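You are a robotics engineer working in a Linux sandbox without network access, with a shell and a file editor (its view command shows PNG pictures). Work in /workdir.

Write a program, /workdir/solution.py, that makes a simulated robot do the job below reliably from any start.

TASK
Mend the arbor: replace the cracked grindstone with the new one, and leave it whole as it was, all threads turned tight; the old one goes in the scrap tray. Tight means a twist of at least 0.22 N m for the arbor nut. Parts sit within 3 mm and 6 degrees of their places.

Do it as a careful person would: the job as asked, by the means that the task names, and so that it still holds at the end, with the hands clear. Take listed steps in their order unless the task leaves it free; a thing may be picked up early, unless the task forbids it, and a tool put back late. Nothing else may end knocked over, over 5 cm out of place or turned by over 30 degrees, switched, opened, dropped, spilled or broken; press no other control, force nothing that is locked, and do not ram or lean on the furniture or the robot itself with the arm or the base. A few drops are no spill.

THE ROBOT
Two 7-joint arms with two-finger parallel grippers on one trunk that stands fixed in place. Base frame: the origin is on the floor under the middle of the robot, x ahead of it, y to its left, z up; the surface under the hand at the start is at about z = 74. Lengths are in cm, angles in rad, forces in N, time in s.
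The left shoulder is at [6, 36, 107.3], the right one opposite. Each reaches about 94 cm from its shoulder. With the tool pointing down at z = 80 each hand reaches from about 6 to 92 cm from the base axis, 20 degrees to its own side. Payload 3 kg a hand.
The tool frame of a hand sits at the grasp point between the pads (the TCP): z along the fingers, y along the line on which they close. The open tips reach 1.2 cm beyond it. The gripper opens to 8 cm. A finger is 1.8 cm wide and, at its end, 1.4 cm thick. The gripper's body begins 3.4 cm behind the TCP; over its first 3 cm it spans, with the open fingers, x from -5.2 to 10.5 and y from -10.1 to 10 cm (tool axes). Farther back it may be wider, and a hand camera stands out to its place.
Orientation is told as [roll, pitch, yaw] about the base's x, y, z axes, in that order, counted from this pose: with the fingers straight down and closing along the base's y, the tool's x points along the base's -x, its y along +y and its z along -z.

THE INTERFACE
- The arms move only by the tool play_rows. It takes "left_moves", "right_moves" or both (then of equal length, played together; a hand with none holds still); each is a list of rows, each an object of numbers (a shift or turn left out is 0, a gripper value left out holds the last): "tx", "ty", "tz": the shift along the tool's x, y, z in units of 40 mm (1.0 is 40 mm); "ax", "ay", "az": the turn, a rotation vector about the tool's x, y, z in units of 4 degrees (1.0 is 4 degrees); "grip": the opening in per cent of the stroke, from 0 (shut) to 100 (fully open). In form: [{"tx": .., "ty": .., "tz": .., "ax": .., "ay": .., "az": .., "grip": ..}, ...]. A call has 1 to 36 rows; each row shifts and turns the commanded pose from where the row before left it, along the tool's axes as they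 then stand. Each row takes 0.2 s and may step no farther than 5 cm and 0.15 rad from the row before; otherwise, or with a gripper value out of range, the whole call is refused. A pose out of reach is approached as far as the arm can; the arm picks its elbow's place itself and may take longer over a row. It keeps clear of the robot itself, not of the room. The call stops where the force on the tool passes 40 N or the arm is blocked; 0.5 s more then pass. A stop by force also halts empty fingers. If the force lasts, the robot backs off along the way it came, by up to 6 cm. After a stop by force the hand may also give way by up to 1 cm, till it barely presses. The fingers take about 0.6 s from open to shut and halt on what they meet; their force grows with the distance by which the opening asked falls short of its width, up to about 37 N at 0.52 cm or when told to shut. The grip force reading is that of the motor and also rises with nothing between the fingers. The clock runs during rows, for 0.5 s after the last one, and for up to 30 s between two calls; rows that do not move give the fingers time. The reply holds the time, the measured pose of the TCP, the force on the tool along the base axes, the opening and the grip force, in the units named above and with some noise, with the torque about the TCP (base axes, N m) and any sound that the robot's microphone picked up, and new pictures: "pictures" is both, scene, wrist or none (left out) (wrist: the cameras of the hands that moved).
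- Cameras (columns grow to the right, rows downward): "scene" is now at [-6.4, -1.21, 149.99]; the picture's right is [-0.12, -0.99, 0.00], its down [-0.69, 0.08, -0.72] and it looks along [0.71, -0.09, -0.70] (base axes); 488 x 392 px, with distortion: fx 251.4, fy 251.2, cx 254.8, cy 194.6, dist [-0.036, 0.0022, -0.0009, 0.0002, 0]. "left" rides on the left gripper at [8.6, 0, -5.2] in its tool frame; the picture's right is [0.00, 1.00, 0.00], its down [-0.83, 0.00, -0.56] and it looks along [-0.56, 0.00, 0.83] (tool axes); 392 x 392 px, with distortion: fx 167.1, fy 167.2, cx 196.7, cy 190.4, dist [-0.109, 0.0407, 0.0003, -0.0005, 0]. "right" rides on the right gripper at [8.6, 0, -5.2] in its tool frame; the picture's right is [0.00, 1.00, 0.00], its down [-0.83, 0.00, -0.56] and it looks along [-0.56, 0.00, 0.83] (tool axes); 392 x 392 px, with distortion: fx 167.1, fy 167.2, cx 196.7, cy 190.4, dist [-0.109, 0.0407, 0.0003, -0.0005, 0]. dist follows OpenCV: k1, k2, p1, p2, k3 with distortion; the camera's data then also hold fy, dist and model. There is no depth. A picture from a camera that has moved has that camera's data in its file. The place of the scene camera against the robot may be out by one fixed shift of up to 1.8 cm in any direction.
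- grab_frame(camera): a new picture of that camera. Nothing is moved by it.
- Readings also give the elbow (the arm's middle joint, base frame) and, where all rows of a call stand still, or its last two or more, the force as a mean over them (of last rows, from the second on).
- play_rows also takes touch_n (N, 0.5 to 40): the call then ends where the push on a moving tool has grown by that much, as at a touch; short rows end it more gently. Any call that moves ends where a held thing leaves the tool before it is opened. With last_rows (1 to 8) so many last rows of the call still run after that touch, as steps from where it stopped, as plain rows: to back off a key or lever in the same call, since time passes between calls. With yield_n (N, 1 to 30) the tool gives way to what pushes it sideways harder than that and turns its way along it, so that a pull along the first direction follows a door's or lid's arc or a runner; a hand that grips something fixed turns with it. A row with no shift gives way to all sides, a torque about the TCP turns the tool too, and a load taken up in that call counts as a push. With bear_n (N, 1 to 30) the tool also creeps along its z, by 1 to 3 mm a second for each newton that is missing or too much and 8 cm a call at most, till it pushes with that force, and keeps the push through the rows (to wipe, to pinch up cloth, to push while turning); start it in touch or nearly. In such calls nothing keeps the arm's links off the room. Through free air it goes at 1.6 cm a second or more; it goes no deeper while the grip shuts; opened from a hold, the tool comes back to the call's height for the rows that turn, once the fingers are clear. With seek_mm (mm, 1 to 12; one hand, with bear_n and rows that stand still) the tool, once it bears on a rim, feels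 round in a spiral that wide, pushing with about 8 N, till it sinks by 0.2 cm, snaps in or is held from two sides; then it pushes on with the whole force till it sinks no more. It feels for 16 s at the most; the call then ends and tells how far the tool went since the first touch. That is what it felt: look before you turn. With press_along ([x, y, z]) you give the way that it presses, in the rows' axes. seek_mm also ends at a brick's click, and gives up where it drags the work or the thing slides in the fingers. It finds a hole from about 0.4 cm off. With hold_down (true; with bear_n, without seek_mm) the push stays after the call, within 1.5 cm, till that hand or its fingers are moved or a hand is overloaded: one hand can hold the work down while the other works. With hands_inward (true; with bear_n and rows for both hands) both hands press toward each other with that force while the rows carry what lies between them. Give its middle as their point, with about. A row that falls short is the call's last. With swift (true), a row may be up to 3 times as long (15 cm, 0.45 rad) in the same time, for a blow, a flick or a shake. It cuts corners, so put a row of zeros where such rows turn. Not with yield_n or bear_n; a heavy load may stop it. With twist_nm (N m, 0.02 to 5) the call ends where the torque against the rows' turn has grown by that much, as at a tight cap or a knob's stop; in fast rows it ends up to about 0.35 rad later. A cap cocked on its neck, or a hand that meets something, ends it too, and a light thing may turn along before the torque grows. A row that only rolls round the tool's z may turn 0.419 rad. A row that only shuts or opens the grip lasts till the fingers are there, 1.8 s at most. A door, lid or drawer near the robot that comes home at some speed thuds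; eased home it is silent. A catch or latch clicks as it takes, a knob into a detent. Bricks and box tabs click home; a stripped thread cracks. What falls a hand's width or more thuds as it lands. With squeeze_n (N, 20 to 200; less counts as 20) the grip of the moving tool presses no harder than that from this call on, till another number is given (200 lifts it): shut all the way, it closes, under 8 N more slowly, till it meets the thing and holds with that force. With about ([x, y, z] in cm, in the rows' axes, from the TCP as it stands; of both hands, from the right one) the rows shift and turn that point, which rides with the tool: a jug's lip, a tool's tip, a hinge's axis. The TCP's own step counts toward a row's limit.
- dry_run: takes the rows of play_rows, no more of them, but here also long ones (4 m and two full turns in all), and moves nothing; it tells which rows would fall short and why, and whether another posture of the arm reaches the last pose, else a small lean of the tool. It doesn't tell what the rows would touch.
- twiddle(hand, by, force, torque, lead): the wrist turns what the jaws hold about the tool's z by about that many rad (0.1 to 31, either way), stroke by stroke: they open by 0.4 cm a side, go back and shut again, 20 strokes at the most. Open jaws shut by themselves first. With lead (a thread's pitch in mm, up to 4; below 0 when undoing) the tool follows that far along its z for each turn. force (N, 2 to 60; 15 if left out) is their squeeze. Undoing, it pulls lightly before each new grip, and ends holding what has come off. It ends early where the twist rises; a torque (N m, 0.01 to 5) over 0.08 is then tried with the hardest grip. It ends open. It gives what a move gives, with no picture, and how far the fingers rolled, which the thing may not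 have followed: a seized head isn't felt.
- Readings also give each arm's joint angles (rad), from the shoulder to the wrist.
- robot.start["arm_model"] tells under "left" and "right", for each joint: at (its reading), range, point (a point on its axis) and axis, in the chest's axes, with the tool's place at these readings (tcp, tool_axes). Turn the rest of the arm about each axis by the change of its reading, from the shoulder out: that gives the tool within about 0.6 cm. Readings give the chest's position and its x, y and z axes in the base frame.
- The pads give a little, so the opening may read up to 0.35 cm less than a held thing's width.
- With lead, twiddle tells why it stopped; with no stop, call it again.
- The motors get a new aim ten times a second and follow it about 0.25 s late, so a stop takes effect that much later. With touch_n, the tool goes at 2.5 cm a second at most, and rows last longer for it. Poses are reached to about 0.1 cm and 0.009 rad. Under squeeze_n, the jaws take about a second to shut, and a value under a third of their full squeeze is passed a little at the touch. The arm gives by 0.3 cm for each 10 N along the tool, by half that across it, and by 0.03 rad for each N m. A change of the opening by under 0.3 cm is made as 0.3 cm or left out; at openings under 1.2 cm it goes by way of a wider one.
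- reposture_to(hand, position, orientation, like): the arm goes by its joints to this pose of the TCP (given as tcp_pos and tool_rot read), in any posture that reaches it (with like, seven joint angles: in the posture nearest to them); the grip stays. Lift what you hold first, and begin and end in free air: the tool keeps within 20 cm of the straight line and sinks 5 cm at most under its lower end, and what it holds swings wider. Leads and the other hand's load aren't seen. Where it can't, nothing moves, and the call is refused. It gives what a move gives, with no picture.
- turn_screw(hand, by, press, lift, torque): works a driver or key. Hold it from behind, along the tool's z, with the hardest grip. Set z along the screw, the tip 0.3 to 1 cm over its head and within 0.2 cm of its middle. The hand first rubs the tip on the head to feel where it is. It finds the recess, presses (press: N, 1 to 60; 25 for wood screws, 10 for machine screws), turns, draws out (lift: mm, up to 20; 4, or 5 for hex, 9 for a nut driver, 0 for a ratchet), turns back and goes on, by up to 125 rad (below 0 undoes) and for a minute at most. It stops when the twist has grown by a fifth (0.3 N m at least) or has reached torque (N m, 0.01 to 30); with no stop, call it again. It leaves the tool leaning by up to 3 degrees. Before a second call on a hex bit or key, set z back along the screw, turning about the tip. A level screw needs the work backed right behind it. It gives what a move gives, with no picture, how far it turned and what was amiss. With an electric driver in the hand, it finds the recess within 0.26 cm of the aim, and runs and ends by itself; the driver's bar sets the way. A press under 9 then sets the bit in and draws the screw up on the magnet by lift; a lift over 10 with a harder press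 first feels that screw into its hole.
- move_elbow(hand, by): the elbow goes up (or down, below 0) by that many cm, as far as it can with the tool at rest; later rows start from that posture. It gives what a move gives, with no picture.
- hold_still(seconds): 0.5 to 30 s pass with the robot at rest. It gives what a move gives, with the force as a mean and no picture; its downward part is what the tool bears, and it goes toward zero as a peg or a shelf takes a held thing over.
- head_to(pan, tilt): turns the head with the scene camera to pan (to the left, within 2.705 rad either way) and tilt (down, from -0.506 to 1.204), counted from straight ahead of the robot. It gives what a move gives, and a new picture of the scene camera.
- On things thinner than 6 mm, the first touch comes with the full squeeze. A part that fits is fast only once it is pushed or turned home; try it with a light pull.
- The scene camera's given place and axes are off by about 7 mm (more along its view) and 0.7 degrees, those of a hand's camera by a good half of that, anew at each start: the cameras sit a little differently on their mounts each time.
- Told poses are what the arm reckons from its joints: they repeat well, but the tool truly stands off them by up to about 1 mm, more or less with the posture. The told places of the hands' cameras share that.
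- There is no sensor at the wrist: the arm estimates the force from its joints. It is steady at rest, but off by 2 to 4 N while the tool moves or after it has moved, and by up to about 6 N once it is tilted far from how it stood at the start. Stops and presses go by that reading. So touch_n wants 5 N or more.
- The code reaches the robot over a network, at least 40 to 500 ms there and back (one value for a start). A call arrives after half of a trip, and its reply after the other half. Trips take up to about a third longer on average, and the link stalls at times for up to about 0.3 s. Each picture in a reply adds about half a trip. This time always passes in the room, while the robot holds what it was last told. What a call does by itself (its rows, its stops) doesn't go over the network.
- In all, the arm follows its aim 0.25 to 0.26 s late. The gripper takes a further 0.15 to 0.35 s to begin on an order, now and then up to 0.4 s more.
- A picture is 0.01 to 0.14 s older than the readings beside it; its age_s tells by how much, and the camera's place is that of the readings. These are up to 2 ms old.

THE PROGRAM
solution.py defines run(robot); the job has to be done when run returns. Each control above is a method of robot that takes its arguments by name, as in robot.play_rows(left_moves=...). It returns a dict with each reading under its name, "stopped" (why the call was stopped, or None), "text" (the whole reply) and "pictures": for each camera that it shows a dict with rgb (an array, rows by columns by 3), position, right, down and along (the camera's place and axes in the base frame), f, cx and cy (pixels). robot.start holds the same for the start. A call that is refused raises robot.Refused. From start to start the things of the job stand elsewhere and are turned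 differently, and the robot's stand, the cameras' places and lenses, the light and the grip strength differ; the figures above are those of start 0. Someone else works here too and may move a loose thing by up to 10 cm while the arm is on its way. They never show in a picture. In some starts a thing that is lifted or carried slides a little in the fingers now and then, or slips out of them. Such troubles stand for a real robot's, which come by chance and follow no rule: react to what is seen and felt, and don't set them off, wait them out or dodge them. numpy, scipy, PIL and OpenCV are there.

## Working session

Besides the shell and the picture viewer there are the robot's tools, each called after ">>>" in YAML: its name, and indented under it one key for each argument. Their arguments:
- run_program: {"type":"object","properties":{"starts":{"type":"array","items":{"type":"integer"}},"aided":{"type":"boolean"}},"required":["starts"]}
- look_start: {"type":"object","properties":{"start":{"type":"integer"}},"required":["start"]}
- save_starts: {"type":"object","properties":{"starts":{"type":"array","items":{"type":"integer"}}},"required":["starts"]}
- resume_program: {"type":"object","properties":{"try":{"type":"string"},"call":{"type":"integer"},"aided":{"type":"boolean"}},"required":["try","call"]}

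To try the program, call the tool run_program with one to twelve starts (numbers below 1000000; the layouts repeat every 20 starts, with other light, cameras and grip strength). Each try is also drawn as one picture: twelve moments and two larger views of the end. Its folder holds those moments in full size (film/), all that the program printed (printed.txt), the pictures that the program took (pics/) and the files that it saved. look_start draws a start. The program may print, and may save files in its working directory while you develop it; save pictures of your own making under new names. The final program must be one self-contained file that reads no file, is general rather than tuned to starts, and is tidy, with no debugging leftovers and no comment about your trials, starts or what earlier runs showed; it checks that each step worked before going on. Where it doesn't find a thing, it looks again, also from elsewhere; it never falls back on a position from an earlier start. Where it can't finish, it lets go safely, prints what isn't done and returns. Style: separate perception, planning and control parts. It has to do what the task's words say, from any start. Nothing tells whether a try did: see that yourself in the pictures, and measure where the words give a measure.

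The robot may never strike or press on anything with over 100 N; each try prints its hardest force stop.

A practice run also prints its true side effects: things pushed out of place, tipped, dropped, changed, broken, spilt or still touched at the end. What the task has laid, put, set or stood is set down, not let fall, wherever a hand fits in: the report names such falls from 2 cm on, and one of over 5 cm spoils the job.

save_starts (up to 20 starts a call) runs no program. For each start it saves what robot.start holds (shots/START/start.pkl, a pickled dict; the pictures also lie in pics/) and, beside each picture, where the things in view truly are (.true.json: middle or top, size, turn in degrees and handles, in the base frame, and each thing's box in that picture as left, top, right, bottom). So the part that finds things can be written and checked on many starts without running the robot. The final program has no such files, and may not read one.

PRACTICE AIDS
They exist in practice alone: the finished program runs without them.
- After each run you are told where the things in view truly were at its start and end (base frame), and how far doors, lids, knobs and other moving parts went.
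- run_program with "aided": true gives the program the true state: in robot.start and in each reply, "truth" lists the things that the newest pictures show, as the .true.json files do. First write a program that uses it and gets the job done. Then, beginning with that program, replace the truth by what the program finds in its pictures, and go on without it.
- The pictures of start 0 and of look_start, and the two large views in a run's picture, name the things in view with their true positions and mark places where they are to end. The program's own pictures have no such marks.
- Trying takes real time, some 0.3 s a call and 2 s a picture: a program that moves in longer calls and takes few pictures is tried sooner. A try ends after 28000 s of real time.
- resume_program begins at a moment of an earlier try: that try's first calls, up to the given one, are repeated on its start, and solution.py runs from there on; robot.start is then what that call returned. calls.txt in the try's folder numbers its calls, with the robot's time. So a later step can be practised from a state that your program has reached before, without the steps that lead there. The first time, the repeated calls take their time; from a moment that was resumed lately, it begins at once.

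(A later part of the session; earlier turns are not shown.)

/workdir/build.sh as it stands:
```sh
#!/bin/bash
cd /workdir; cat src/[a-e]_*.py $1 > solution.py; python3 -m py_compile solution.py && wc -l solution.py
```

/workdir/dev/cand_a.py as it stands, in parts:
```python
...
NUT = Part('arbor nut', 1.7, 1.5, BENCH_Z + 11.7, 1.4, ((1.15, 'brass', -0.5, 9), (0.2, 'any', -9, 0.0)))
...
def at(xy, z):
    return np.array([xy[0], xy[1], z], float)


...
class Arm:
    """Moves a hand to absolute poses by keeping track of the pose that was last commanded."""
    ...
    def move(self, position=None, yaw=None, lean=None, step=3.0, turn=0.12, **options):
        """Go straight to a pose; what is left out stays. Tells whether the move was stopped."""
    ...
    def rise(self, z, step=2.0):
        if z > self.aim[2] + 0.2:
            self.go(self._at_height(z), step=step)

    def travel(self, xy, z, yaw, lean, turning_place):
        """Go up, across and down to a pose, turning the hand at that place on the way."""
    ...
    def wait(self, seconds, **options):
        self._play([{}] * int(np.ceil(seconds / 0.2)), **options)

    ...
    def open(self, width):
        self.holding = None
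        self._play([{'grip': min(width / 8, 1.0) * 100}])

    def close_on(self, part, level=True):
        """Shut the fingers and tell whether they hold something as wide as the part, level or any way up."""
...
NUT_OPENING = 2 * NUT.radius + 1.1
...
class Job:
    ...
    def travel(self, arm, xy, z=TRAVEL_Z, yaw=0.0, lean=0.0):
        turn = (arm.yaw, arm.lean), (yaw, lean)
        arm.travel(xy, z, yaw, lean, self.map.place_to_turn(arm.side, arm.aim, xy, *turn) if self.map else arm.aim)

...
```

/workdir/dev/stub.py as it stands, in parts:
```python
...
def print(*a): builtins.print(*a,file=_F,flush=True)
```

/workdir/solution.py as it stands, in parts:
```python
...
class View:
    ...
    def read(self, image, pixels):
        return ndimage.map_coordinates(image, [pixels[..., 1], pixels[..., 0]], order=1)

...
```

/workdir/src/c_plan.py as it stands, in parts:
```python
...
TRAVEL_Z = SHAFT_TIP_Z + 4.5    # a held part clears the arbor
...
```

>>> run_program:
  starts: [120,121,122,123,124,125,126,127,128,129]

```text
start 120: the program ran to its end; ended at 916 s after 493 calls; force stops 0; side effects: none; picture: runs/061_start120/film.png
truly, at the start (base frame, cm): new grindstone middle [57.0, -19.2, 75.2], turned 134.0 degrees; steel flange middle [71.5, -11.0, 83.8], turned -90.0 degrees; spacer sleeve middle [71.5, -11.0, 85.0], turned -90.0 degrees; arbor nut middle [71.5, -11.0, 86.4], turned -90.0 degrees; cracked grindstone middle [71.5, -11.0, 82.1], turned -90.0 degrees; arbor tray top [73.0, 12.2, 74.4], turned -118.0 degrees; polish bar middle [64.0, 28.5, 74.8], turned 3.0 degrees; scrap tray middle [73.0, 12.2, 75.5], turned -118.0 degrees; dressing stick middle [79.5, 28.5, 74.8], turned -4.0 degrees; brown mailer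 right inner wall middle [64.7, 40.6, 74.1], turned to 0.0 degrees (shut 90.0, open 0.0); leaflet middle [90.3, -21.8, 87.3], turned -93.0 degrees; brown mailer right wall top middle [64.7, 44.5, 74.1], turned to 0.0 degrees (shut 90.0, open 0.0); brown mailer right outer wall middle [64.7, 48.5, 74.1], turned to -0.0 degrees (shut 90.0, open 0.0)
truly, at the end (base frame, cm): new grindstone middle [71.6, -11.0, 82.1], turned 134.0 degrees; steel flange middle [71.5, -11.0, 83.8], turned -90.0 degrees; spacer sleeve middle [71.6, -10.9, 85.0], turned -91.0 degrees; arbor nut middle [71.5, -11.0, 86.4], turned -145.0 degrees; cracked grindstone middle [73.2, 12.1, 75.6], turned -73.0 degrees; arbor tray top [73.0, 12.2, 74.4], turned -118.0 degrees; brown mailer right front ear middle [55.3, 49.9, 74.1], turned to -0.0 degrees (shut 90.0, open 0.0); brown mailer front wall middle [55.2, 62.0, 74.1], turned to -0.0 degrees (shut 90.0, open 0.0); brown mailer left front ear middle [55.3, 74.2, 74.1], turned to -0.0 degrees (shut 90.0, open 0.0); brown mailer right outer wall middle [64.7, 48.5, 74.1], turned to -0.0 degrees (shut 90.0, open 0.0); brown mailer middle [64.7, 62.0, 74.1], turned -90.0 degrees; brown mailer right wall top middle [64.7, 44.5, 74.1], turned to 0.0 degrees (shut 90.0, open 0.0); brown mailer right inner wall middle [64.7, 40.6, 74.1], turned to 0.0 degrees (shut 90.0, open 0.0)
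truly, parts that move: brown mailer right inner wall turns from 90 (shut) to 0 (open) degrees: 0 at the start, 0 to 0 on the way, 0 at the end; brown mailer right wall top turns from 90 (shut) to 0 (open) degrees: 0 at the start, 0 to 0 on the way, 0 at the end; brown mailer right outer wall turns from 90 (shut) to 0 (open) degrees: -0 at the start, -0 to -0 on the way, -0 at the end; brown mailer right front ear turns from 90 (shut) to 0 (open) degrees: -0 at the start, -0 to -0 on the way, -0 at the end; brown mailer right back ear turns from 90 (shut) to 0 (open) degrees: 0 at the start, 0 to 0 on the way, 0 at the end; brown mailer front wall turns from 90 (shut) to 0 (open) degrees: -0 at the start, -0 to -0 on the way, -0 at the end; brown mailer left front ear turns from 90 (shut) to 0 (open) degrees: -0 at the start, -0 to -0 on the way, -0 at the end; brown mailer right lid wing turns from 90 (shut) to 0 (open) degrees: 0 at the start, 0 to 0 on the way, 0 at the end
The arbor is mended.

start 121: the program ran to its end; ended at 805 s after 416 calls; force stops 0; side effects: none; picture: runs/061_start121/film.png
truly, at the start (base frame, cm): new grindstone middle [52.0, -25.6, 75.2], turned -51.0 degrees; steel flange middle [66.5, -11.0, 83.8], turned -90.0 degrees; spacer sleeve middle [66.5, -11.0, 85.0], turned -90.0 degrees; arbor nut middle [66.5, -11.0, 86.4], turned -90.0 degrees; cracked grindstone middle [66.5, -11.0, 82.1], turned -90.0 degrees; arbor tray top [62.3, 5.1, 74.4], turned -86.0 degrees; scrap tray middle [62.3, 5.1, 75.5], turned -86.0 degrees; dressing stick middle [74.5, 28.5, 74.8], turned -4.0 degrees; polish bar middle [59.0, 28.5, 74.8], turned 3.0 degrees; leaflet middle [86.4, -13.6, 87.3], turned -98.0 degrees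; brown mailer right inner wall middle [59.7, 40.6, 74.1], turned to 0.0 degrees (shut 90.0, open 0.0)
truly, at the end (base frame, cm): new grindstone middle [66.5, -11.0, 82.1], turned -52.0 degrees; steel flange middle [66.5, -11.0, 83.8], turned -90.0 degrees; spacer sleeve middle [66.5, -11.0, 85.0], turned -91.0 degrees; arbor nut middle [66.5, -11.0, 86.4], turned -148.0 degrees; cracked grindstone middle [62.3, 5.0, 75.6], turned -44.0 degrees; arbor tray top [62.3, 5.1, 74.4], turned -86.0 degrees; brown mailer right front ear middle [50.3, 49.9, 74.1], turned to -0.0 degrees (shut 90.0, open 0.0); brown mailer front wall middle [50.2, 62.0, 74.1], turned to -0.0 degrees (shut 90.0, open 0.0); brown mailer right outer wall middle [59.7, 48.5, 74.1], turned to -0.0 degrees (shut 90.0, open 0.0); brown mailer middle [59.7, 62.0, 74.1], turned -90.0 degrees; brown mailer right wall top middle [59.7, 44.5, 74.1], turned to 0.0 degrees (shut 90.0, open 0.0); brown mailer left front ear middle [50.3, 74.2, 74.1], turned to -0.0 degrees (shut 90.0, open 0.0); brown mailer right inner wall middle [59.7, 40.6, 74.1], turned to 0.0 degrees (shut 90.0, open 0.0); brown mailer left outer wall middle [59.7, 75.5, 74.1], turned to -0.0 degrees (shut 90.0, open 0.0)
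truly, parts that move: brown mailer right inner wall turns from 90 (shut) to 0 (open) degrees: 0 at the start, 0 to 0 on the way, 0 at the end; brown mailer right wall top turns from 90 (shut) to 0 (open) degrees: 0 at the start, 0 to 0 on the way, 0 at the end; brown mailer right outer wall turns from 90 (shut) to 0 (open) degrees: -0 at the start, -0 to -0 on the way, -0 at the end; brown mailer right front ear turns from 90 (shut) to 0 (open) degrees: -0 at the start, -0 to -0 on the way, -0 at the end; brown mailer right back ear turns from 90 (shut) to 0 (open) degrees: 0 at the start, 0 to 0 on the way, 0 at the end; brown mailer front wall turns from 90 (shut) to 0 (open) degrees: -0 at the start, -0 to -0 on the way, -0 at the end; brown mailer left front ear turns from 90 (shut) to 0 (open) degrees: -0 at the start, -0 to -0 on the way, -0 at the end; brown mailer left outer wall turns from 90 (shut) to 0 (open) degrees: -0 at the start, -0 to -0 on the way, -0 at the end
The arbor is mended.

start 122: the program ran to its end; ended at 1030 s after 438 calls; force stops 0; side effects: none; picture: runs/061_start122/film.png
truly, at the start (base frame, cm): new grindstone middle [60.7, -36.8, 75.2], turned -76.0 degrees; steel flange middle [71.5, -16.0, 83.8], turned -90.0 degrees; arbor nut middle [71.5, -16.0, 86.4], turned -90.0 degrees; cracked grindstone middle [71.5, -16.0, 82.1], turned -90.0 degrees; arbor tray top [60.0, -3.7, 74.4], turned -68.0 degrees; scrap tray middle [60.0, -3.7, 75.5], turned -68.0 degrees; polish bar middle [64.0, 23.5, 74.8], turned 3.0 degrees
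truly, at the end (base frame, cm): new grindstone middle [71.5, -16.0, 82.1], turned -76.0 degrees; steel flange middle [71.6, -16.0, 83.8], turned -77.0 degrees; arbor nut middle [71.5, -16.0, 86.4], turned -179.0 degrees; cracked grindstone middle [60.1, -3.7, 75.6], turned -107.0 degrees; arbor tray top [60.0, -3.7, 74.4], turned -68.0 degrees; brown mailer front wall middle [55.2, 57.0, 74.1], turned to -0.0 degrees (shut 90.0, open 0.0); brown mailer right front ear middle [55.3, 44.9, 74.1], turned to -0.0 degrees (shut 90.0, open 0.0); brown mailer left front ear middle [55.3, 69.2, 74.1], turned to -0.0 degrees (shut 90.0, open 0.0); brown mailer middle [64.7, 57.0, 74.1], turned -90.0 degrees; brown mailer right outer wall middle [64.7, 43.5, 74.1], turned to -0.0 degrees (shut 90.0, open 0.0)
truly, parts that move: brown mailer right front ear turns from 90 (shut) to 0 (open) degrees: -0 at the start, -0 to -0 on the way, -0 at the end; brown mailer front wall turns from 90 (shut) to 0 (open) degrees: -0 at the start, -0 to -0 on the way, -0 at the end; brown mailer right wall top turns from 90 (shut) to 0 (open) degrees: 0 at the start, 0 to 0 on the way, 0 at the end; brown mailer right inner wall turns from 90 (shut) to 0 (open) degrees: 0 at the start, 0 to 0 on the way, 0 at the end; brown mailer right outer wall turns from 90 (shut) to 0 (open) degrees: -0 at the start, -0 to -0 on the way, -0 at the end; brown mailer left front ear turns from 90 (shut) to 0 (open) degrees: -0 at the start, -0 to -0 on the way, -0 at the end
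The arbor is mended.

start 123: the program ran to its end; ended at 882 s after 422 calls; force stops 0; side effects: none; picture: runs/061_start123/film.png
truly, at the start (base frame, cm): new grindstone middle [57.3, -22.2, 75.2], turned -159.0 degrees; steel flange middle [66.5, -11.0, 83.8], turned -90.0 degrees; spacer sleeve middle [66.5, -11.0, 85.0], turned -90.0 degrees; arbor nut middle [66.5, -11.0, 86.4], turned -90.0 degrees; cracked grindstone middle [66.5, -11.0, 82.1], turned -90.0 degrees; arbor tray top [61.0, 8.9, 74.4], turned -63.0 degrees; scrap tray middle [61.0, 8.9, 75.5], turned -63.0 degrees; polish bar middle [59.0, 28.5, 74.8], turned 3.0 degrees
truly, at the end (base frame, cm): new grindstone middle [66.6, -11.0, 82.1], turned -159.0 degrees; steel flange middle [66.6, -11.0, 83.8], turned -90.0 degrees; spacer sleeve middle [66.4, -11.0, 85.0], turned -91.0 degrees; arbor nut middle [66.5, -11.0, 86.4], turned -150.0 degrees; cracked grindstone middle [61.1, 9.2, 75.6], turned -102.0 degrees; arbor tray top [61.0, 8.9, 74.4], turned -63.0 degrees; brown mailer right front ear middle [50.3, 49.9, 74.1], turned to -0.0 degrees (shut 90.0, open 0.0); brown mailer front wall middle [50.2, 62.0, 74.1], turned to -0.0 degrees (shut 90.0, open 0.0); brown mailer right outer wall middle [59.7, 48.5, 74.1], turned to -0.0 degrees (shut 90.0, open 0.0); brown mailer middle [59.7, 62.0, 74.1], turned -90.0 degrees; brown mailer right wall top middle [59.7, 44.5, 74.1], turned to 0.0 degrees (shut 90.0, open 0.0); brown mailer left front ear middle [50.3, 74.2, 74.1], turned to -0.0 degrees (shut 90.0, open 0.0); brown mailer right inner wall middle [59.7, 40.6, 74.1], turned to 0.0 degrees (shut 90.0, open 0.0); brown mailer left outer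 wall middle [59.7, 75.5, 74.1], turned to -0.0 degrees (shut 90.0, open 0.0)
truly, parts that move: brown mailer right inner wall turns from 90 (shut) to 0 (open) degrees: 0 at the start, 0 to 0 on the way, 0 at the end; brown mailer right front ear turns from 90 (shut) to 0 (open) degrees: -0 at the start, -0 to -0 on the way, -0 at the end; brown mailer right wall top turns from 90 (shut) to 0 (open) degrees: 0 at the start, 0 to 0 on the way, 0 at the end; brown mailer right outer wall turns from 90 (shut) to 0 (open) degrees: -0 at the start, -0 to -0 on the way, -0 at the end; brown mailer front wall turns from 90 (shut) to 0 (open) degrees: -0 at the start, -0 to -0 on the way, -0 at the end; brown mailer left front ear turns from 90 (shut) to 0 (open) degrees: -0 at the start, -0 to -0 on the way, -0 at the end; brown mailer left outer wall turns from 90 (shut) to 0 (open) degrees: -0 at the start, -0 to -0 on the way, -0 at the end
The arbor is mended.

start 124: the program ran to its end; ended at 829 s after 433 calls; force stops 0; side effects: none; picture: runs/061_start124/film.png
truly, at the start (base frame, cm): new grindstone middle [68.0, -9.3, 75.2], turned -176.0 degrees; steel flange middle [61.5, -16.0, 83.8], turned -90.0 degrees; spacer sleeve middle [61.5, -16.0, 85.0], turned -90.0 degrees; arbor nut middle [61.5, -16.0, 86.4], turned -90.0 degrees; cracked grindstone middle [61.5, -16.0, 82.1], turned -90.0 degrees; arbor tray top [54.1, 5.6, 74.4], turned -60.0 degrees; scrap tray middle [54.1, 5.6, 75.5], turned -60.0 degrees; polish bar middle [54.0, 23.5, 74.8], turned 3.0 degrees; dressing stick middle [69.5, 23.5, 74.8], turned -4.0 degrees; leaflet middle [86.8, -4.5, 87.3], turned -102.0 degrees; brown mailer right inner wall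 middle [54.8, 35.6, 74.1], turned to 0.0 degrees (shut 90.0, open 0.0); brown mailer right wall top middle [54.8, 39.5, 74.1], turned to 0.0 degrees (shut 90.0, open 0.0)
truly, at the end (base frame, cm): new grindstone middle [61.5, -16.0, 82.1], turned 177.0 degrees; steel flange middle [61.5, -16.1, 83.8], turned -90.0 degrees; spacer sleeve middle [61.6, -16.0, 85.0], turned -91.0 degrees; arbor nut middle [61.5, -16.0, 86.4], turned -151.0 degrees; cracked grindstone middle [54.2, 6.1, 75.6], turned -101.0 degrees; arbor tray top [54.1, 5.6, 74.4], turned -60.0 degrees; brown mailer front wall middle [45.2, 57.0, 74.1], turned to -0.0 degrees (shut 90.0, open 0.0); brown mailer right front ear middle [45.3, 44.9, 74.1], turned to -0.0 degrees (shut 90.0, open 0.0); brown mailer middle [54.8, 57.0, 74.1], turned -90.0 degrees; brown mailer left front ear middle [45.3, 69.1, 74.1], turned to -0.0 degrees (shut 90.0, open 0.0); brown mailer right outer wall middle [54.8, 43.5, 74.1], turned to -0.0 degrees (shut 90.0, open 0.0); brown mailer left outer wall middle [54.8, 70.5, 74.1], turned to -0.0 degrees (shut 90.0, open 0.0); brown mailer right wall top middle [54.8, 39.5, 74.1], turned to 0.0 degrees (shut 90.0, open 0.0); brown mailer back wall middle [64.3, 57.0, 74.1], turned to -0.0 degrees (shut 90.0, open 0.0); brown mailer right inner wall middle [54.8, 35.6, 74.1], turned to 0.0 degrees (shut 90.0, open 0.0); brown mailer left wall top middle [54.8, 74.5, 74.1], turned to 0.0 degrees (shut 90.0, open 0.0)
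truly, parts that move: brown mailer right inner wall turns from 90 (shut) to 0 (open) degrees: 0 at the start, 0 to 0 on the way, 0 at the end; brown mailer right wall top turns from 90 (shut) to 0 (open) degrees: 0 at the start, 0 to 0 on the way, 0 at the end; brown mailer right outer wall turns from 90 (shut) to 0 (open) degrees: -0 at the start, -0 to -0 on the way, -0 at the end; brown mailer right front ear turns from 90 (shut) to 0 (open) degrees: -0 at the start, -0 to -0 on the way, -0 at the end; brown mailer right back ear turns from 90 (shut) to 0 (open) degrees: 0 at the start, 0 to 0 on the way, 0 at the end; brown mailer front wall turns from 90 (shut) to 0 (open) degrees: -0 at the start, -0 to -0 on the way, -0 at the end; brown mailer back wall turns from 90 (shut) to 0 (open) degrees: -0 at the start, -0 to -0 on the way, -0 at the end; brown mailer right lid wing turns from 90 (shut) to 0 (open) degrees: 0 at the start, 0 to 0 on the way, 0 at the end
The arbor is mended.

start 125: the program ran to its end; ended at 833 s after 459 calls; force stops 0; side effects: none; picture: runs/061_start125/film.png
truly, at the start (base frame, cm): new grindstone middle [40.1, -40.2, 75.2], turned -126.0 degrees; steel flange middle [46.5, -11.0, 83.8], turned -90.0 degrees; spacer sleeve middle [46.5, -11.0, 85.0], turned -90.0 degrees; arbor nut middle [46.5, -11.0, 86.4], turned -90.0 degrees; cracked grindstone middle [46.5, -11.0, 82.1], turned -90.0 degrees; arbor tray top [42.3, 7.7, 74.4], turned -108.0 degrees; scrap tray middle [42.3, 7.7, 75.5], turned -108.0 degrees; polish bar middle [39.0, 28.5, 74.8], turned 3.0 degrees; dressing stick middle [54.5, 28.5, 74.8], turned -4.0 degrees; leaflet middle [69.1, -22.0, 87.3], turned -100.0 degrees
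truly, at the end (base frame, cm): new grindstone middle [46.5, -11.0, 82.1], turned -81.0 degrees; steel flange middle [46.6, -11.0, 83.8], turned -91.0 degrees; spacer sleeve middle [46.5, -10.9, 85.0], turned -90.0 degrees; arbor nut middle [46.5, -11.0, 86.4], turned -138.0 degrees; cracked grindstone middle [42.2, 7.7, 75.6], turned -67.0 degrees; arbor tray top [42.3, 7.7, 74.4], turned -108.0 degrees; leaflet middle [69.1, -22.0, 87.3], turned -100.0 degrees; brown mailer right outer wall middle [39.7, 48.5, 74.1], turned to -0.0 degrees (shut 90.0, open 0.0); brown mailer middle [39.7, 62.0, 74.1], turned -90.0 degrees; brown mailer right back ear middle [49.1, 49.9, 74.1], turned to 0.0 degrees (shut 90.0, open 0.0); brown mailer back wall middle [49.3, 62.0, 74.1], turned to -0.0 degrees (shut 90.0, open 0.0); brown mailer right wall top middle [39.7, 44.5, 74.1], turned to 0.0 degrees (shut 90.0, open 0.0); brown mailer right front ear middle [30.3, 49.9, 74.1], turned to -0.0 degrees (shut 90.0, open 0.0); brown mailer front wall middle [30.2, 62.0, 74.1], turned to -0.0 degrees (shut 90.0, open 0.0); brown mailer right inner wall middle [39.7, 40.6, 74.1], turned to 0.0 degrees (shut 90.0, open 0.0); brown mailer right lid wing middle [58.7, 50.6, 74.1], turned to 0.0 degrees (shut 90.0, open 0.0)
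truly, parts that move: brown mailer right inner wall turns from 90 (shut) to 0 (open) degrees: 0 at the start, 0 to 0 on the way, 0 at the end; brown mailer right wall top turns from 90 (shut) to 0 (open) degrees: 0 at the start, 0 to 0 on the way, 0 at the end; brown mailer right outer wall turns from 90 (shut) to 0 (open) degrees: -0 at the start, -0 to -0 on the way, -0 at the end; brown mailer right back ear turns from 90 (shut) to 0 (open) degrees: 0 at the start, 0 to 0 on the way, 0 at the end; brown mailer right front ear turns from 90 (shut) to 0 (open) degrees: -0 at the start, -0 to -0 on the way, -0 at the end; brown mailer right lid wing turns from 90 (shut) to 0 (open) degrees: 0 at the start, 0 to 0 on the way, 0 at the end; brown mailer back wall turns from 90 (shut) to 0 (open) degrees: -0 at the start, -0 to -0 on the way, -0 at the end; brown mailer front wall turns from 90 (shut) to 0 (open) degrees: -0 at the start, -0 to -0 on the way, -0 at the end
The steel flange slipped from the fingers and is fetched again.
The arbor is mended.

start 126: the program ran to its end; ended at 803 s after 432 calls; force stops 0; side effects: none; picture: runs/061_start126/film.png
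truly, at the start (base frame, cm): new grindstone middle [55.2, -17.2, 75.2], turned -78.0 degrees; steel flange middle [66.5, -11.0, 83.8], turned -90.0 degrees; arbor nut middle [66.5, -11.0, 86.4], turned -90.0 degrees; cracked grindstone middle [66.5, -11.0, 82.1], turned -90.0 degrees; arbor tray top [64.8, 9.0, 74.4], turned -108.0 degrees; scrap tray middle [64.8, 9.0, 75.5], turned -108.0 degrees; polish bar middle [59.0, 28.5, 74.8], turned 3.0 degrees
truly, at the end (base frame, cm): new grindstone middle [66.5, -11.0, 82.1], turned -79.0 degrees; steel flange middle [66.5, -10.9, 83.8], turned -90.0 degrees; spacer sleeve middle [66.5, -11.1, 85.0], turned -97.0 degrees; arbor nut middle [66.5, -11.0, 86.4], turned -143.0 degrees; cracked grindstone middle [65.1, 9.3, 75.6], turned -67.0 degrees; arbor tray top [64.8, 9.0, 74.4], turned -108.0 degrees; brown mailer right front ear middle [50.3, 49.9, 74.1], turned to -0.0 degrees (shut 90.0, open 0.0); brown mailer front wall middle [50.2, 62.0, 74.1], turned to -0.0 degrees (shut 90.0, open 0.0); brown mailer right outer wall middle [59.8, 48.5, 74.1], turned to -0.0 degrees (shut 90.0, open 0.0); brown mailer middle [59.8, 62.0, 74.1], turned -90.0 degrees; brown mailer right wall top middle [59.8, 44.5, 74.1], turned to 0.0 degrees (shut 90.0, open 0.0); brown mailer left front ear middle [50.3, 74.1, 74.1], turned to -0.0 degrees (shut 90.0, open 0.0); brown mailer right inner wall middle [59.8, 40.6, 74.1], turned to 0.0 degrees (shut 90.0, open 0.0)
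truly, parts that move: brown mailer right inner wall turns from 90 (shut) to 0 (open) degrees: 0 at the start, 0 to 0 on the way, 0 at the end; brown mailer right front ear turns from 90 (shut) to 0 (open) degrees: -0 at the start, -0 to -0 on the way, -0 at the end; brown mailer right wall top turns from 90 (shut) to 0 (open) degrees: 0 at the start, 0 to 0 on the way, 0 at the end; brown mailer right outer wall turns from 90 (shut) to 0 (open) degrees: -0 at the start, -0 to -0 on the way, -0 at the end; brown mailer front wall turns from 90 (shut) to 0 (open) degrees: -0 at the start, -0 to -0 on the way, -0 at the end; brown mailer left front ear turns from 90 (shut) to 0 (open) degrees: -0 at the start, -0 to -0 on the way, -0 at the end
The arbor is mended.

start 127: the program ran to its end; ended at 838 s after 427 calls; force stops 0; side effects: none; picture: runs/061_start127/film.png
truly, at the start (base frame, cm): new grindstone middle [63.2, -39.1, 75.2], turned -15.0 degrees; steel flange middle [66.5, -16.0, 83.8], turned -90.0 degrees; spacer sleeve middle [66.5, -16.0, 85.0], turned -90.0 degrees; arbor nut middle [66.5, -16.0, 86.4], turned -90.0 degrees; cracked grindstone middle [66.5, -16.0, 82.1], turned -90.0 degrees; arbor tray top [55.8, -5.5, 74.4], turned -100.0 degrees; dressing stick middle [74.5, 23.5, 74.8], turned -4.0 degrees; polish bar middle [59.0, 23.5, 74.8], turned 3.0 degrees; scrap tray middle [55.8, -5.5, 75.5], turned -100.0 degrees
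truly, at the end (base frame, cm): new grindstone middle [66.6, -16.0, 82.1], turned -15.0 degrees; steel flange middle [66.4, -16.0, 83.8], turned -90.0 degrees; spacer sleeve middle [66.6, -16.0, 85.0], turned -91.0 degrees; arbor nut middle [66.5, -16.0, 86.4], turned -152.0 degrees; cracked grindstone middle [55.9, -5.2, 75.6], turned -61.0 degrees; arbor tray top [55.8, -5.5, 74.4], turned -100.0 degrees; brown mailer front wall middle [50.2, 57.0, 74.1], turned to -0.0 degrees (shut 90.0, open 0.0); brown mailer right front ear middle [50.3, 44.9, 74.1], turned to -0.0 degrees (shut 90.0, open 0.0); brown mailer middle [59.7, 57.0, 74.1], turned -90.0 degrees; brown mailer right outer wall middle [59.7, 43.5, 74.1], turned to -0.0 degrees (shut 90.0, open 0.0); brown mailer right wall top middle [59.7, 39.5, 74.1], turned to 0.0 degrees (shut 90.0, open 0.0); brown mailer right inner wall middle [59.7, 35.6, 74.1], turned to 0.0 degrees (shut 90.0, open 0.0)
truly, parts that move: brown mailer right inner wall turns from 90 (shut) to 0 (open) degrees: 0 at the start, 0 to 0 on the way, 0 at the end; brown mailer right wall top turns from 90 (shut) to 0 (open) degrees: 0 at the start, 0 to 0 on the way, 0 at the end; brown mailer right outer wall turns from 90 (shut) to 0 (open) degrees: -0 at the start, -0 to -0 on the way, -0 at the end; brown mailer right front ear turns from 90 (shut) to 0 (open) degrees: -0 at the start, -0 to -0 on the way, -0 at the end; brown mailer right back ear turns from 90 (shut) to 0 (open) degrees: 0 at the start, 0 to 0 on the way, 0 at the end; brown mailer front wall turns from 90 (shut) to 0 (open) degrees: -0 at the start, -0 to -0 on the way, -0 at the end; brown mailer left front ear turns from 90 (shut) to 0 (open) degrees: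 -0 at the start, -0 to -0 on the way, -0 at the end; brown mailer left outer wall turns from 90 (shut) to 0 (open) degrees: -0 at the start, -0 to -0 on the way, -0 at the end
The arbor is mended.

start 128: the program ran to its end; ended at 908 s after 472 calls; force stops 0; side effects: none; picture: runs/061_start128/film.png
truly, at the start (base frame, cm): new grindstone middle [60.2, -17.8, 75.2], turned -120.0 degrees; steel flange middle [76.5, -11.0, 83.8], turned -90.0 degrees; spacer sleeve middle [76.5, -11.0, 85.0], turned -90.0 degrees; arbor nut middle [76.5, -11.0, 86.4], turned -90.0 degrees; cracked grindstone middle [76.5, -11.0, 82.1], turned -90.0 degrees; arbor tray top [61.6, -4.3, 74.4], turned -98.0 degrees; polish bar middle [69.0, 28.5, 74.8], turned 3.0 degrees; scrap tray middle [61.6, -4.3, 75.5], turned -98.0 degrees; brown mailer right inner wall middle [69.7, 40.6, 74.1], turned to 0.0 degrees (shut 90.0, open 0.0); dressing stick middle [84.5, 28.5, 74.8], turned -4.0 degrees; brown mailer right wall top middle [69.7, 44.5, 74.1], turned to 0.0 degrees (shut 90.0, open 0.0)
truly, at the end (base frame, cm): new grindstone middle [76.4, -11.0, 82.1], turned -161.0 degrees; steel flange middle [76.5, -11.0, 83.8], turned -95.0 degrees; spacer sleeve middle [76.4, -11.0, 85.0], turned -91.0 degrees; arbor nut middle [76.5, -11.0, 86.4], turned -150.0 degrees; cracked grindstone middle [61.6, -4.2, 75.6], turned -136.0 degrees; arbor tray top [61.6, -4.3, 74.4], turned -98.0 degrees; brown mailer right front ear middle [60.3, 49.9, 74.1], turned to -0.0 degrees (shut 90.0, open 0.0); brown mailer front wall middle [60.2, 62.0, 74.1], turned to -0.0 degrees (shut 90.0, open 0.0); brown mailer left front ear middle [60.3, 74.2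, 74.1], turned to -0.0 degrees (shut 90.0, open 0.0)
truly, parts that move: brown mailer right inner wall turns from 90 (shut) to 0 (open) degrees: 0 at the start, 0 to 0 on the way, 0 at the end; brown mailer right wall top turns from 90 (shut) to 0 (open) degrees: 0 at the start, 0 to 0 on the way, 0 at the end; brown mailer right front ear turns from 90 (shut) to 0 (open) degrees: -0 at the start, -0 to -0 on the way, -0 at the end; brown mailer right outer wall turns from 90 (shut) to 0 (open) degrees: -0 at the start, -0 to -0 on the way, -0 at the end; brown mailer front wall turns from 90 (shut) to 0 (open) degrees: -0 at the start, -0 to -0 on the way, -0 at the end; brown mailer left front ear turns from 90 (shut) to 0 (open) degrees: -0 at the start, -0 to -0 on the way, -0 at the end
The steel flange slipped from the fingers and is fetched again.
The arbor nut slipped from the fingers and is fetched again.
The arbor is mended.

start 129: the program ran to its end; ended at 777 s after 425 calls; force stops 1, the hardest at 40 N; side effects: none; picture: runs/061_start129/film.png
truly, at the start (base frame, cm): new grindstone middle [40.2, -9.1, 75.2], turned 89.0 degrees; steel flange middle [46.5, -11.0, 83.8], turned -90.0 degrees; spacer sleeve middle [46.5, -11.0, 85.0], turned -90.0 degrees; arbor nut middle [46.5, -11.0, 86.4], turned -90.0 degrees; cracked grindstone middle [46.5, -11.0, 82.1], turned -90.0 degrees; arbor tray top [37.0, 6.9, 74.4], turned -99.0 degrees; leaflet middle [73.6, -5.4, 87.3], turned -107.0 degrees; dressing stick middle [54.5, 28.5, 74.8], turned -4.0 degrees
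truly, at the end (base frame, cm): new grindstone middle [46.5, -11.0, 82.1], turned 66.0 degrees; steel flange middle [46.5, -11.1, 83.8], turned -90.0 degrees; spacer sleeve middle [46.5, -10.9, 85.0], turned -91.0 degrees; arbor nut middle [46.5, -11.0, 86.4], turned -144.0 degrees; cracked grindstone middle [37.0, 7.0, 75.6], turned -61.0 degrees; arbor tray top [37.0, 6.9, 74.4], turned -99.0 degrees; brown mailer right outer wall middle [39.8, 48.5, 74.1], turned to -0.0 degrees (shut 90.0, open 0.0); brown mailer middle [39.8, 62.0, 74.1], turned -90.0 degrees; brown mailer right back ear middle [49.2, 49.9, 74.1], turned to 0.0 degrees (shut 90.0, open 0.0); brown mailer back wall middle [49.3, 62.0, 74.1], turned to -0.0 degrees (shut 90.0, open 0.0); brown mailer right wall top middle [39.8, 44.5, 74.1], turned to 0.0 degrees (shut 90.0, open 0.0); brown mailer right front ear middle [30.3, 49.9, 74.1], turned to -0.0 degrees (shut 90.0, open 0.0); brown mailer front wall middle [30.2, 62.0, 74.1], turned to -0.0 degrees (shut 90.0, open 0.0); brown mailer right inner wall middle [39.8, 40.6, 74.1], turned to 0.0 degrees (shut 90.0, open 0.0); brown mailer right lid wing middle [58.7, 50.6, 74.1], turned to 0.0 degrees (shut 90.0, open 0.0); brown mailer lid middle [58.7, 62.0, 74.1], turned to -0.0 degrees (shut 90.0, open 0.0)
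truly, parts that move: brown mailer right inner wall turns from 90 (shut) to 0 (open) degrees: 0 at the start, 0 to 0 on the way, 0 at the end; brown mailer right lid wing turns from 90 (shut) to 0 (open) degrees: 0 at the start, 0 to 0 on the way, 0 at the end; brown mailer right back ear turns from 90 (shut) to 0 (open) degrees: 0 at the start, 0 to 0 on the way, 0 at the end; brown mailer right wall top turns from 90 (shut) to 0 (open) degrees: 0 at the start, 0 to 0 on the way, 0 at the end; brown mailer right outer wall turns from 90 (shut) to 0 (open) degrees: -0 at the start, -0 to -0 on the way, -0 at the end; brown mailer back wall turns from 90 (shut) to 0 (open) degrees: -0 at the start, -0 to -0 on the way, -0 at the end; brown mailer right front ear turns from 90 (shut) to 0 (open) degrees: -0 at the start, -0 to -0 on the way, -0 at the end; brown mailer front wall turns from 90 (shut) to 0 (open) degrees: -0 at the start, -0 to -0 on the way, -0 at the end
The arbor is mended.
```

```bash
cd /workdir && tail -2 runs/061_start122/calls.txt; tail -2 runs/061_start125/calls.txt; grep -v -E "^[0-9]+ [0-9.]+ s (play_rows|reposture_to)$" runs/061_start129/calls.txt | head; cat dev/tw2.py | head -40
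cat > dev/t_tight.py <<'EOF'


def run(robot):
    A = Arm(robot, 'right')
    def nut():
        A.wait(0.2, pictures='both')
        return [(t['centre'], t['yaw']) for t in A.reading['truth'] if t['name'] == 'arbor nut']
    axis = np.array(AXIS)
    A.travel(axis, TRAVEL_Z, 0.0, 0.0, A.aim)
    print('before', nut())
    for k in range(3):
        A.open(NUT_OPENING)
        A.move(at(axis, NUT.seat + NUT.grip), step=0.5, touch_n=10.0)
        A.move(yaw=0.6, turn=0.3)
        held = A.close_on(NUT)
        m0 = A.reading['right_moment'][2]
        firm = A.move(yaw=-0.4, turn=0.03, twist_nm=0.26)
        print(held, 'stopped' if firm else 'ran on', 'after %.2f rad' % (0.6 - A.yaw), m0, A.reading['right_moment'][2], A.reading['right_grasp_force'])
        A.open(NUT_OPENING); A.rise(TRAVEL_Z)
        print('after', nut())
EOF
echo "AXIS=(71.5,-16.0)" > /tmp/ax.py; ./build.sh "/tmp/ax.py dev/t_tight.py"
```

```text
437 1026.8 s play_rows
438 1029.6 s play_rows
458 832.5 s play_rows
459 833.2 s play_rows


def run(robot):
    job=Job(robot); arm=job.right; job.locate_arbor(); job.travel(arm,job.axis); arm.open(NUT_OPENING)
    def nut():
        arm.wait(0.2,pictures='both'); return [t['yaw'] for t in arm.reading.get('truth') or [] if t['name']=='arbor nut']
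    def stroke(sq,a,b):
        arm.SQUEEZE=sq; job.grip_nut(a); g=arm._read('grasp_force'); arm.move(yaw=b); y1=arm._read('tool_rot')[2]; arm.open(NUT_OPENING)
        print('sq',sq,'g',g,'%.1f'%(b-a),'give %.3f'%(y1-arm._read('tool_rot')[2]),nut(),end=' | ')
    print(nut())
    for sq in (20.,24.,28.,60.,60.): stroke(sq,0.5,-0.3)
    print()
    stroke(60.,-0.3,0.5); print()
    for sq in (20.,20.,24.,28.,60.): stroke(sq,0.5,-0.5)
    arm.rise(TRAVEL_Z)
1220 solution.py
```

>>> resume_program:
  try: "061_start122"
  call: 438
  aided: true

```text
start 122: the program ran to its end; ended at 1085 s after 28 calls; force stops 0; side effects: none; picture: runs/062_start122/film.png
truly, at the start (base frame, cm): new grindstone middle [60.7, -36.8, 75.2], turned -76.0 degrees; steel flange middle [71.5, -16.0, 83.8], turned -90.0 degrees; arbor nut middle [71.5, -16.0, 86.4], turned -90.0 degrees; cracked grindstone middle [71.5, -16.0, 82.1], turned -90.0 degrees; arbor tray top [60.0, -3.7, 74.4], turned -68.0 degrees; scrap tray middle [60.0, -3.7, 75.5], turned -68.0 degrees; polish bar middle [64.0, 23.5, 74.8], turned 3.0 degrees
truly, at the end (base frame, cm): new grindstone middle [71.5, -16.0, 82.1], turned -76.0 degrees; steel flange middle [71.6, -16.0, 83.8], turned -77.0 degrees; spacer sleeve middle [71.6, -16.0, 85.0], turned -91.0 degrees; arbor nut middle [71.5, -16.0, 86.4], turned -180.0 degrees; cracked grindstone middle [60.1, -3.7, 75.6], turned -107.0 degrees; arbor tray top [60.0, -3.7, 74.4], turned -68.0 degrees; scrap tray middle [60.0, -3.7, 75.5], turned -68.0 degrees; leaflet middle [92.3, -26.2, 87.3], turned -88.0 degrees; brown mailer front wall middle [55.2, 57.0, 74.1], turned to -0.0 degrees (shut 90.0, open 0.0);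 brown mailer right front ear middle [55.3, 44.9, 74.1], turned to -0.0 degrees (shut 90.0, open 0.0); brown mailer left front ear middle [55.3, 69.2, 74.1], turned to -0.0 degrees (shut 90.0, open 0.0); brown mailer middle [64.7, 57.0, 74.1], turned -90.0 degrees; polish bar middle [64.0, 23.5, 74.8], turned 3.0 degrees; dressing stick middle [79.5, 23.5, 74.8], turned -4.0 degrees; brown mailer right outer wall middle [64.7, 43.5, 74.1], turned to -0.0 degrees (shut 90.0, open 0.0)
truly, parts that move: brown mailer right front ear turns from 90 (shut) to 0 (open) degrees: -0 at the start, -0 to -0 on the way, -0 at the end; brown mailer front wall turns from 90 (shut) to 0 (open) degrees: -0 at the start, -0 to -0 on the way, -0 at the end; brown mailer right wall top turns from 90 (shut) to 0 (open) degrees: 0 at the start, 0 to 0 on the way, 0 at the end; brown mailer right inner wall turns from 90 (shut) to 0 (open) degrees: 0 at the start, 0 to 0 on the way, 0 at the end; brown mailer right outer wall turns from 90 (shut) to 0 (open) degrees: -0 at the start, -0 to -0 on the way, -0 at the end; brown mailer left front ear turns from 90 (shut) to 0 (open) degrees: -0 at the start, -0 to -0 on the way, -0 at the end
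before [([71.5, -16.0, 86.4], -179.0)]
True stopped after 0.50 rad 0.39 0.02 29.8
after [([71.5, -16.0, 86.4], -180.0)]
True stopped after 0.00 rad 0.15 -0.06 30.0
after [([71.5, -16.0, 86.4], -180.0)]
True stopped after -0.00 rad 0.23 0.07 30.1
after [([71.5, -16.0, 86.4], -180.0)]
```

```bash
cd /workdir && echo "AXIS=(46.5,-11.0)" > /tmp/ax.py; ./build.sh "/tmp/ax.py dev/t_tight.py"; python3 - <<'EOF'
import re
L=[l.split() for l in open('/workdir/runs/061_start129/calls.txt') if re.match(r'\d+ ',l)]
print(len(L))
EOF
```

```text
1220 solution.py
425
```

>>> resume_program:
  try: "061_start125"
  call: 459
  aided: true

```text
start 125: the program ran to its end; ended at 868 s after 28 calls; force stops 0; side effects: none; picture: runs/063_start125/film.png
truly, at the start (base frame, cm): new grindstone middle [40.1, -40.2, 75.2], turned -126.0 degrees; steel flange middle [46.5, -11.0, 83.8], turned -90.0 degrees; spacer sleeve middle [46.5, -11.0, 85.0], turned -90.0 degrees; arbor nut middle [46.5, -11.0, 86.4], turned -90.0 degrees; cracked grindstone middle [46.5, -11.0, 82.1], turned -90.0 degrees; arbor tray top [42.3, 7.7, 74.4], turned -108.0 degrees; scrap tray middle [42.3, 7.7, 75.5], turned -108.0 degrees; polish bar middle [39.0, 28.5, 74.8], turned 3.0 degrees; dressing stick middle [54.5, 28.5, 74.8], turned -4.0 degrees; leaflet middle [69.1, -22.0, 87.3], turned -100.0 degrees
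truly, at the end (base frame, cm): new grindstone middle [46.5, -11.0, 82.1], turned -81.0 degrees; steel flange middle [46.6, -11.0, 83.8], turned -91.0 degrees; spacer sleeve middle [46.5, -10.9, 85.0], turned -90.0 degrees; arbor nut middle [46.5, -11.0, 86.4], turned -138.0 degrees; cracked grindstone middle [42.2, 7.7, 75.6], turned -67.0 degrees; arbor tray top [42.3, 7.7, 74.4], turned -108.0 degrees; scrap tray middle [42.3, 7.7, 75.5], turned -108.0 degrees; leaflet middle [69.1, -22.0, 87.3], turned -100.0 degrees; brown mailer right outer wall middle [39.7, 48.5, 74.1], turned to -0.0 degrees (shut 90.0, open 0.0); brown mailer middle [39.7, 62.0, 74.1], turned -90.0 degrees; brown mailer right back ear middle [49.1, 49.9, 74.1], turned to 0.0 degrees (shut 90.0, open 0.0); brown mailer back wall middle [49.3, 62.0, 74.1], turned to -0.0 degrees (shut 90.0, open 0.0); brown mailer right wall top middle [39.7, 44.5, 74.1], turned to 0.0 degrees (shut 90.0, open 0.0); brown mailer right front ear middle [30.3, 49.9, 74.1], turned to -0.0 degrees (shut 90.0, open 0.0); brown mailer front wall middle [30.2, 62.0, 74.1], turned to -0.0 degrees (shut 90.0, open 0.0); brown mailer right inner wall middle [39.7, 40.6, 74.1], turned to 0.0 degrees (shut 90.0, open 0.0)
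truly, parts that move: brown mailer right inner wall turns from 90 (shut) to 0 (open) degrees: 0 at the start, 0 to 0 on the way, 0 at the end; brown mailer right wall top turns from 90 (shut) to 0 (open) degrees: 0 at the start, 0 to 0 on the way, 0 at the end; brown mailer right outer wall turns from 90 (shut) to 0 (open) degrees: -0 at the start, -0 to -0 on the way, -0 at the end; brown mailer right back ear turns from 90 (shut) to 0 (open) degrees: 0 at the start, 0 to 0 on the way, 0 at the end; brown mailer right front ear turns from 90 (shut) to 0 (open) degrees: -0 at the start, -0 to -0 on the way, -0 at the end; brown mailer right lid wing turns from 90 (shut) to 0 (open) degrees: 0 at the start, 0 to 0 on the way, 0 at the end; brown mailer back wall turns from 90 (shut) to 0 (open) degrees: -0 at the start, -0 to -0 on the way, -0 at the end; brown mailer front wall turns from 90 (shut) to 0 (open) degrees: -0 at the start, -0 to -0 on the way, -0 at the end
before [([46.5, -11.0, 86.4], -138.0)]
True stopped after 0.02 rad 0.12 -0.3 42.7
after [([46.5, -11.0, 86.4], -138.0)]
True stopped after -0.00 rad 0.03 0.13 42.9
after [([46.5, -11.0, 86.4], -138.0)]
True stopped after 0.01 rad 0.21 -0.22 43.1
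after [([46.5, -11.0, 86.4], -138.0)]
```

```bash
cd /workdir && ./build.sh && md5sum solution.py && python3 - <<'EOF'
import ast,re,collections
src=open('solution.py').read(); t=ast.parse(src)
words=collections.Counter(re.findall(r'[A-Za-z_]\w*',src))
defs=set()
for n in ast.walk(t):
    if isinstance(n,(ast.FunctionDef,ast.ClassDef)): defs.add(n.name)
    if isinstance(n,ast.Name) and isinstance(n.ctx,ast.Store): defs.add(n.id)
    if isinstance(n,ast.Attribute) and isinstance(n.ctx,ast.Store): defs.add(n.attr)
    if isinstance(n,ast.alias): defs.add(n.asname or n.name)
    if isinstance(n,ast.arg): defs.add(n.arg)
print('used once:',[d for d in defs if words[d]<2])
print([l for l in src.split('\n') if re.search(r'\bopen\(|truth|pickle|print\(|start \d|trial|TODO|debug',l) and 'arm.open' not in l])
EOF
grep -n "#" solution.py | grep -v "====" | cut -c1-150
```

```text
1199 solution.py
af99d4475c2733a5ef8e0d3fb2ee6b78  solution.py
used once: []
['    def open(self, width):', "                print(f'The {part.name} slipped from the fingers and is fetched again.')", "        print(f'Stopped: {trouble}. Not done: ' + '; '.join(name for name, _ in steps) + '.')", "        print('The arbor is mended.')"]
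19:# The things of the job
28:    seat: float           # z of its underside on the assembled arbor
29:    grip: float           # height of the TCP over its underside while it is held
30:    face: tuple           # rings on its face: radius, colour, least and most log brightness over the ground's
31:    label: float = 0.0    # radius of the paper label on its face
32:    least_outline: float = 0.45     # edge strength below which a sighting is not believed
60:ARBOR_PROFILE = ((2.5, 2.5), (1.9, 6.9), (0.5, 12.6))    # radius and height of cone, lower flange and shaft
81:# Perception
368:# Planning
372:LEAST_REACH, REACH = 30.0, 78.5    # from the shoulder, seen from above, with the fingers pointing down
374:LANE = {'left': (-4.0, np.inf), 'right': (-np.inf, 28.0)}     # y between which a hand clears the other one at rest
375:WRIST_HEIGHT = 20.7             # of the wrist over the TCP
376:WRIST_RANGE = (-1.85, 2.4)      # yaw of the hand against the bearing of its arm
378:SURVEY_Z = BENCH_Z + 31         # the hand is above everything on the bench
379:TRAVEL_Z = SHAFT_TIP_Z + 4.5    # a held part clears the arbor
380:MOST_LEAN = 0.42                # farther, the hand's camera would touch the bench
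381:WALL_MARGIN = 4.0               # a window frame may stand out from a wall
383:# Boxes of the hand in tool axes: middle x and y, half length and width, height of the underside over the TCP.
384:HAND_BOXES = ((0.0, 0.0, 2.3, 10.3, 3.4),      # body
385:              (-3.9, 0.0, 1.3, 1.9, 4.5),      # back of the body
386:              (9.3, 0.0, 2.0, 2.0, 4.8),       # camera
387:              (5.2, 0.0, 2.8, 1.5, 7.0),       # camera bracket
388:              (0.0, 0.0, 4.4, 4.4, 11.0))      # wrist
389:FOREARM_BOX = (0.0, 0.0, 10.0, 15.0, 16.0)     # swept where the wrist straightens and the forearm swings round it
527:        offsets = np.array([0.0, 0.6, -0.6, 1.0, -1.0]) * (0.5 + 0.21 * part.radius)    # more squeezes the part out
577:# Control: one arm
595:    LEG = 20.0                  # longest level move before the elbow is looked after
755:# Control: the job
758:# Where the hand looks from: for the arbor; round the arbor; round a part; over the nut (x, z and yaw).
763:LOOK_HEIGHT = 5.0                   # over the gripping pose, for a close look at a part
765:STROKE = (-1.0, 1.2)                # yaws between which the nut is turned
768:NUT_FREE_Z = SHAFT_TIP_Z - 0.15     # underside of the nut where it rests on the thread's start
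769:FIRM_TWIST = 0.35                   # N m; well over the 0.22 that counts as tight
782:        self.nut_home = None        # where the camera first showed the nut's underside
785:        self.loose = {}             # part -> middle of its underside
800:    # ---- getting about ----
814:    # ---- looking ----
906:    # ---- taking parts ----
1018:    # ---- delivering parts ----
1105:    # ---- the nut ----
1171:    # ---- giving up ----
```

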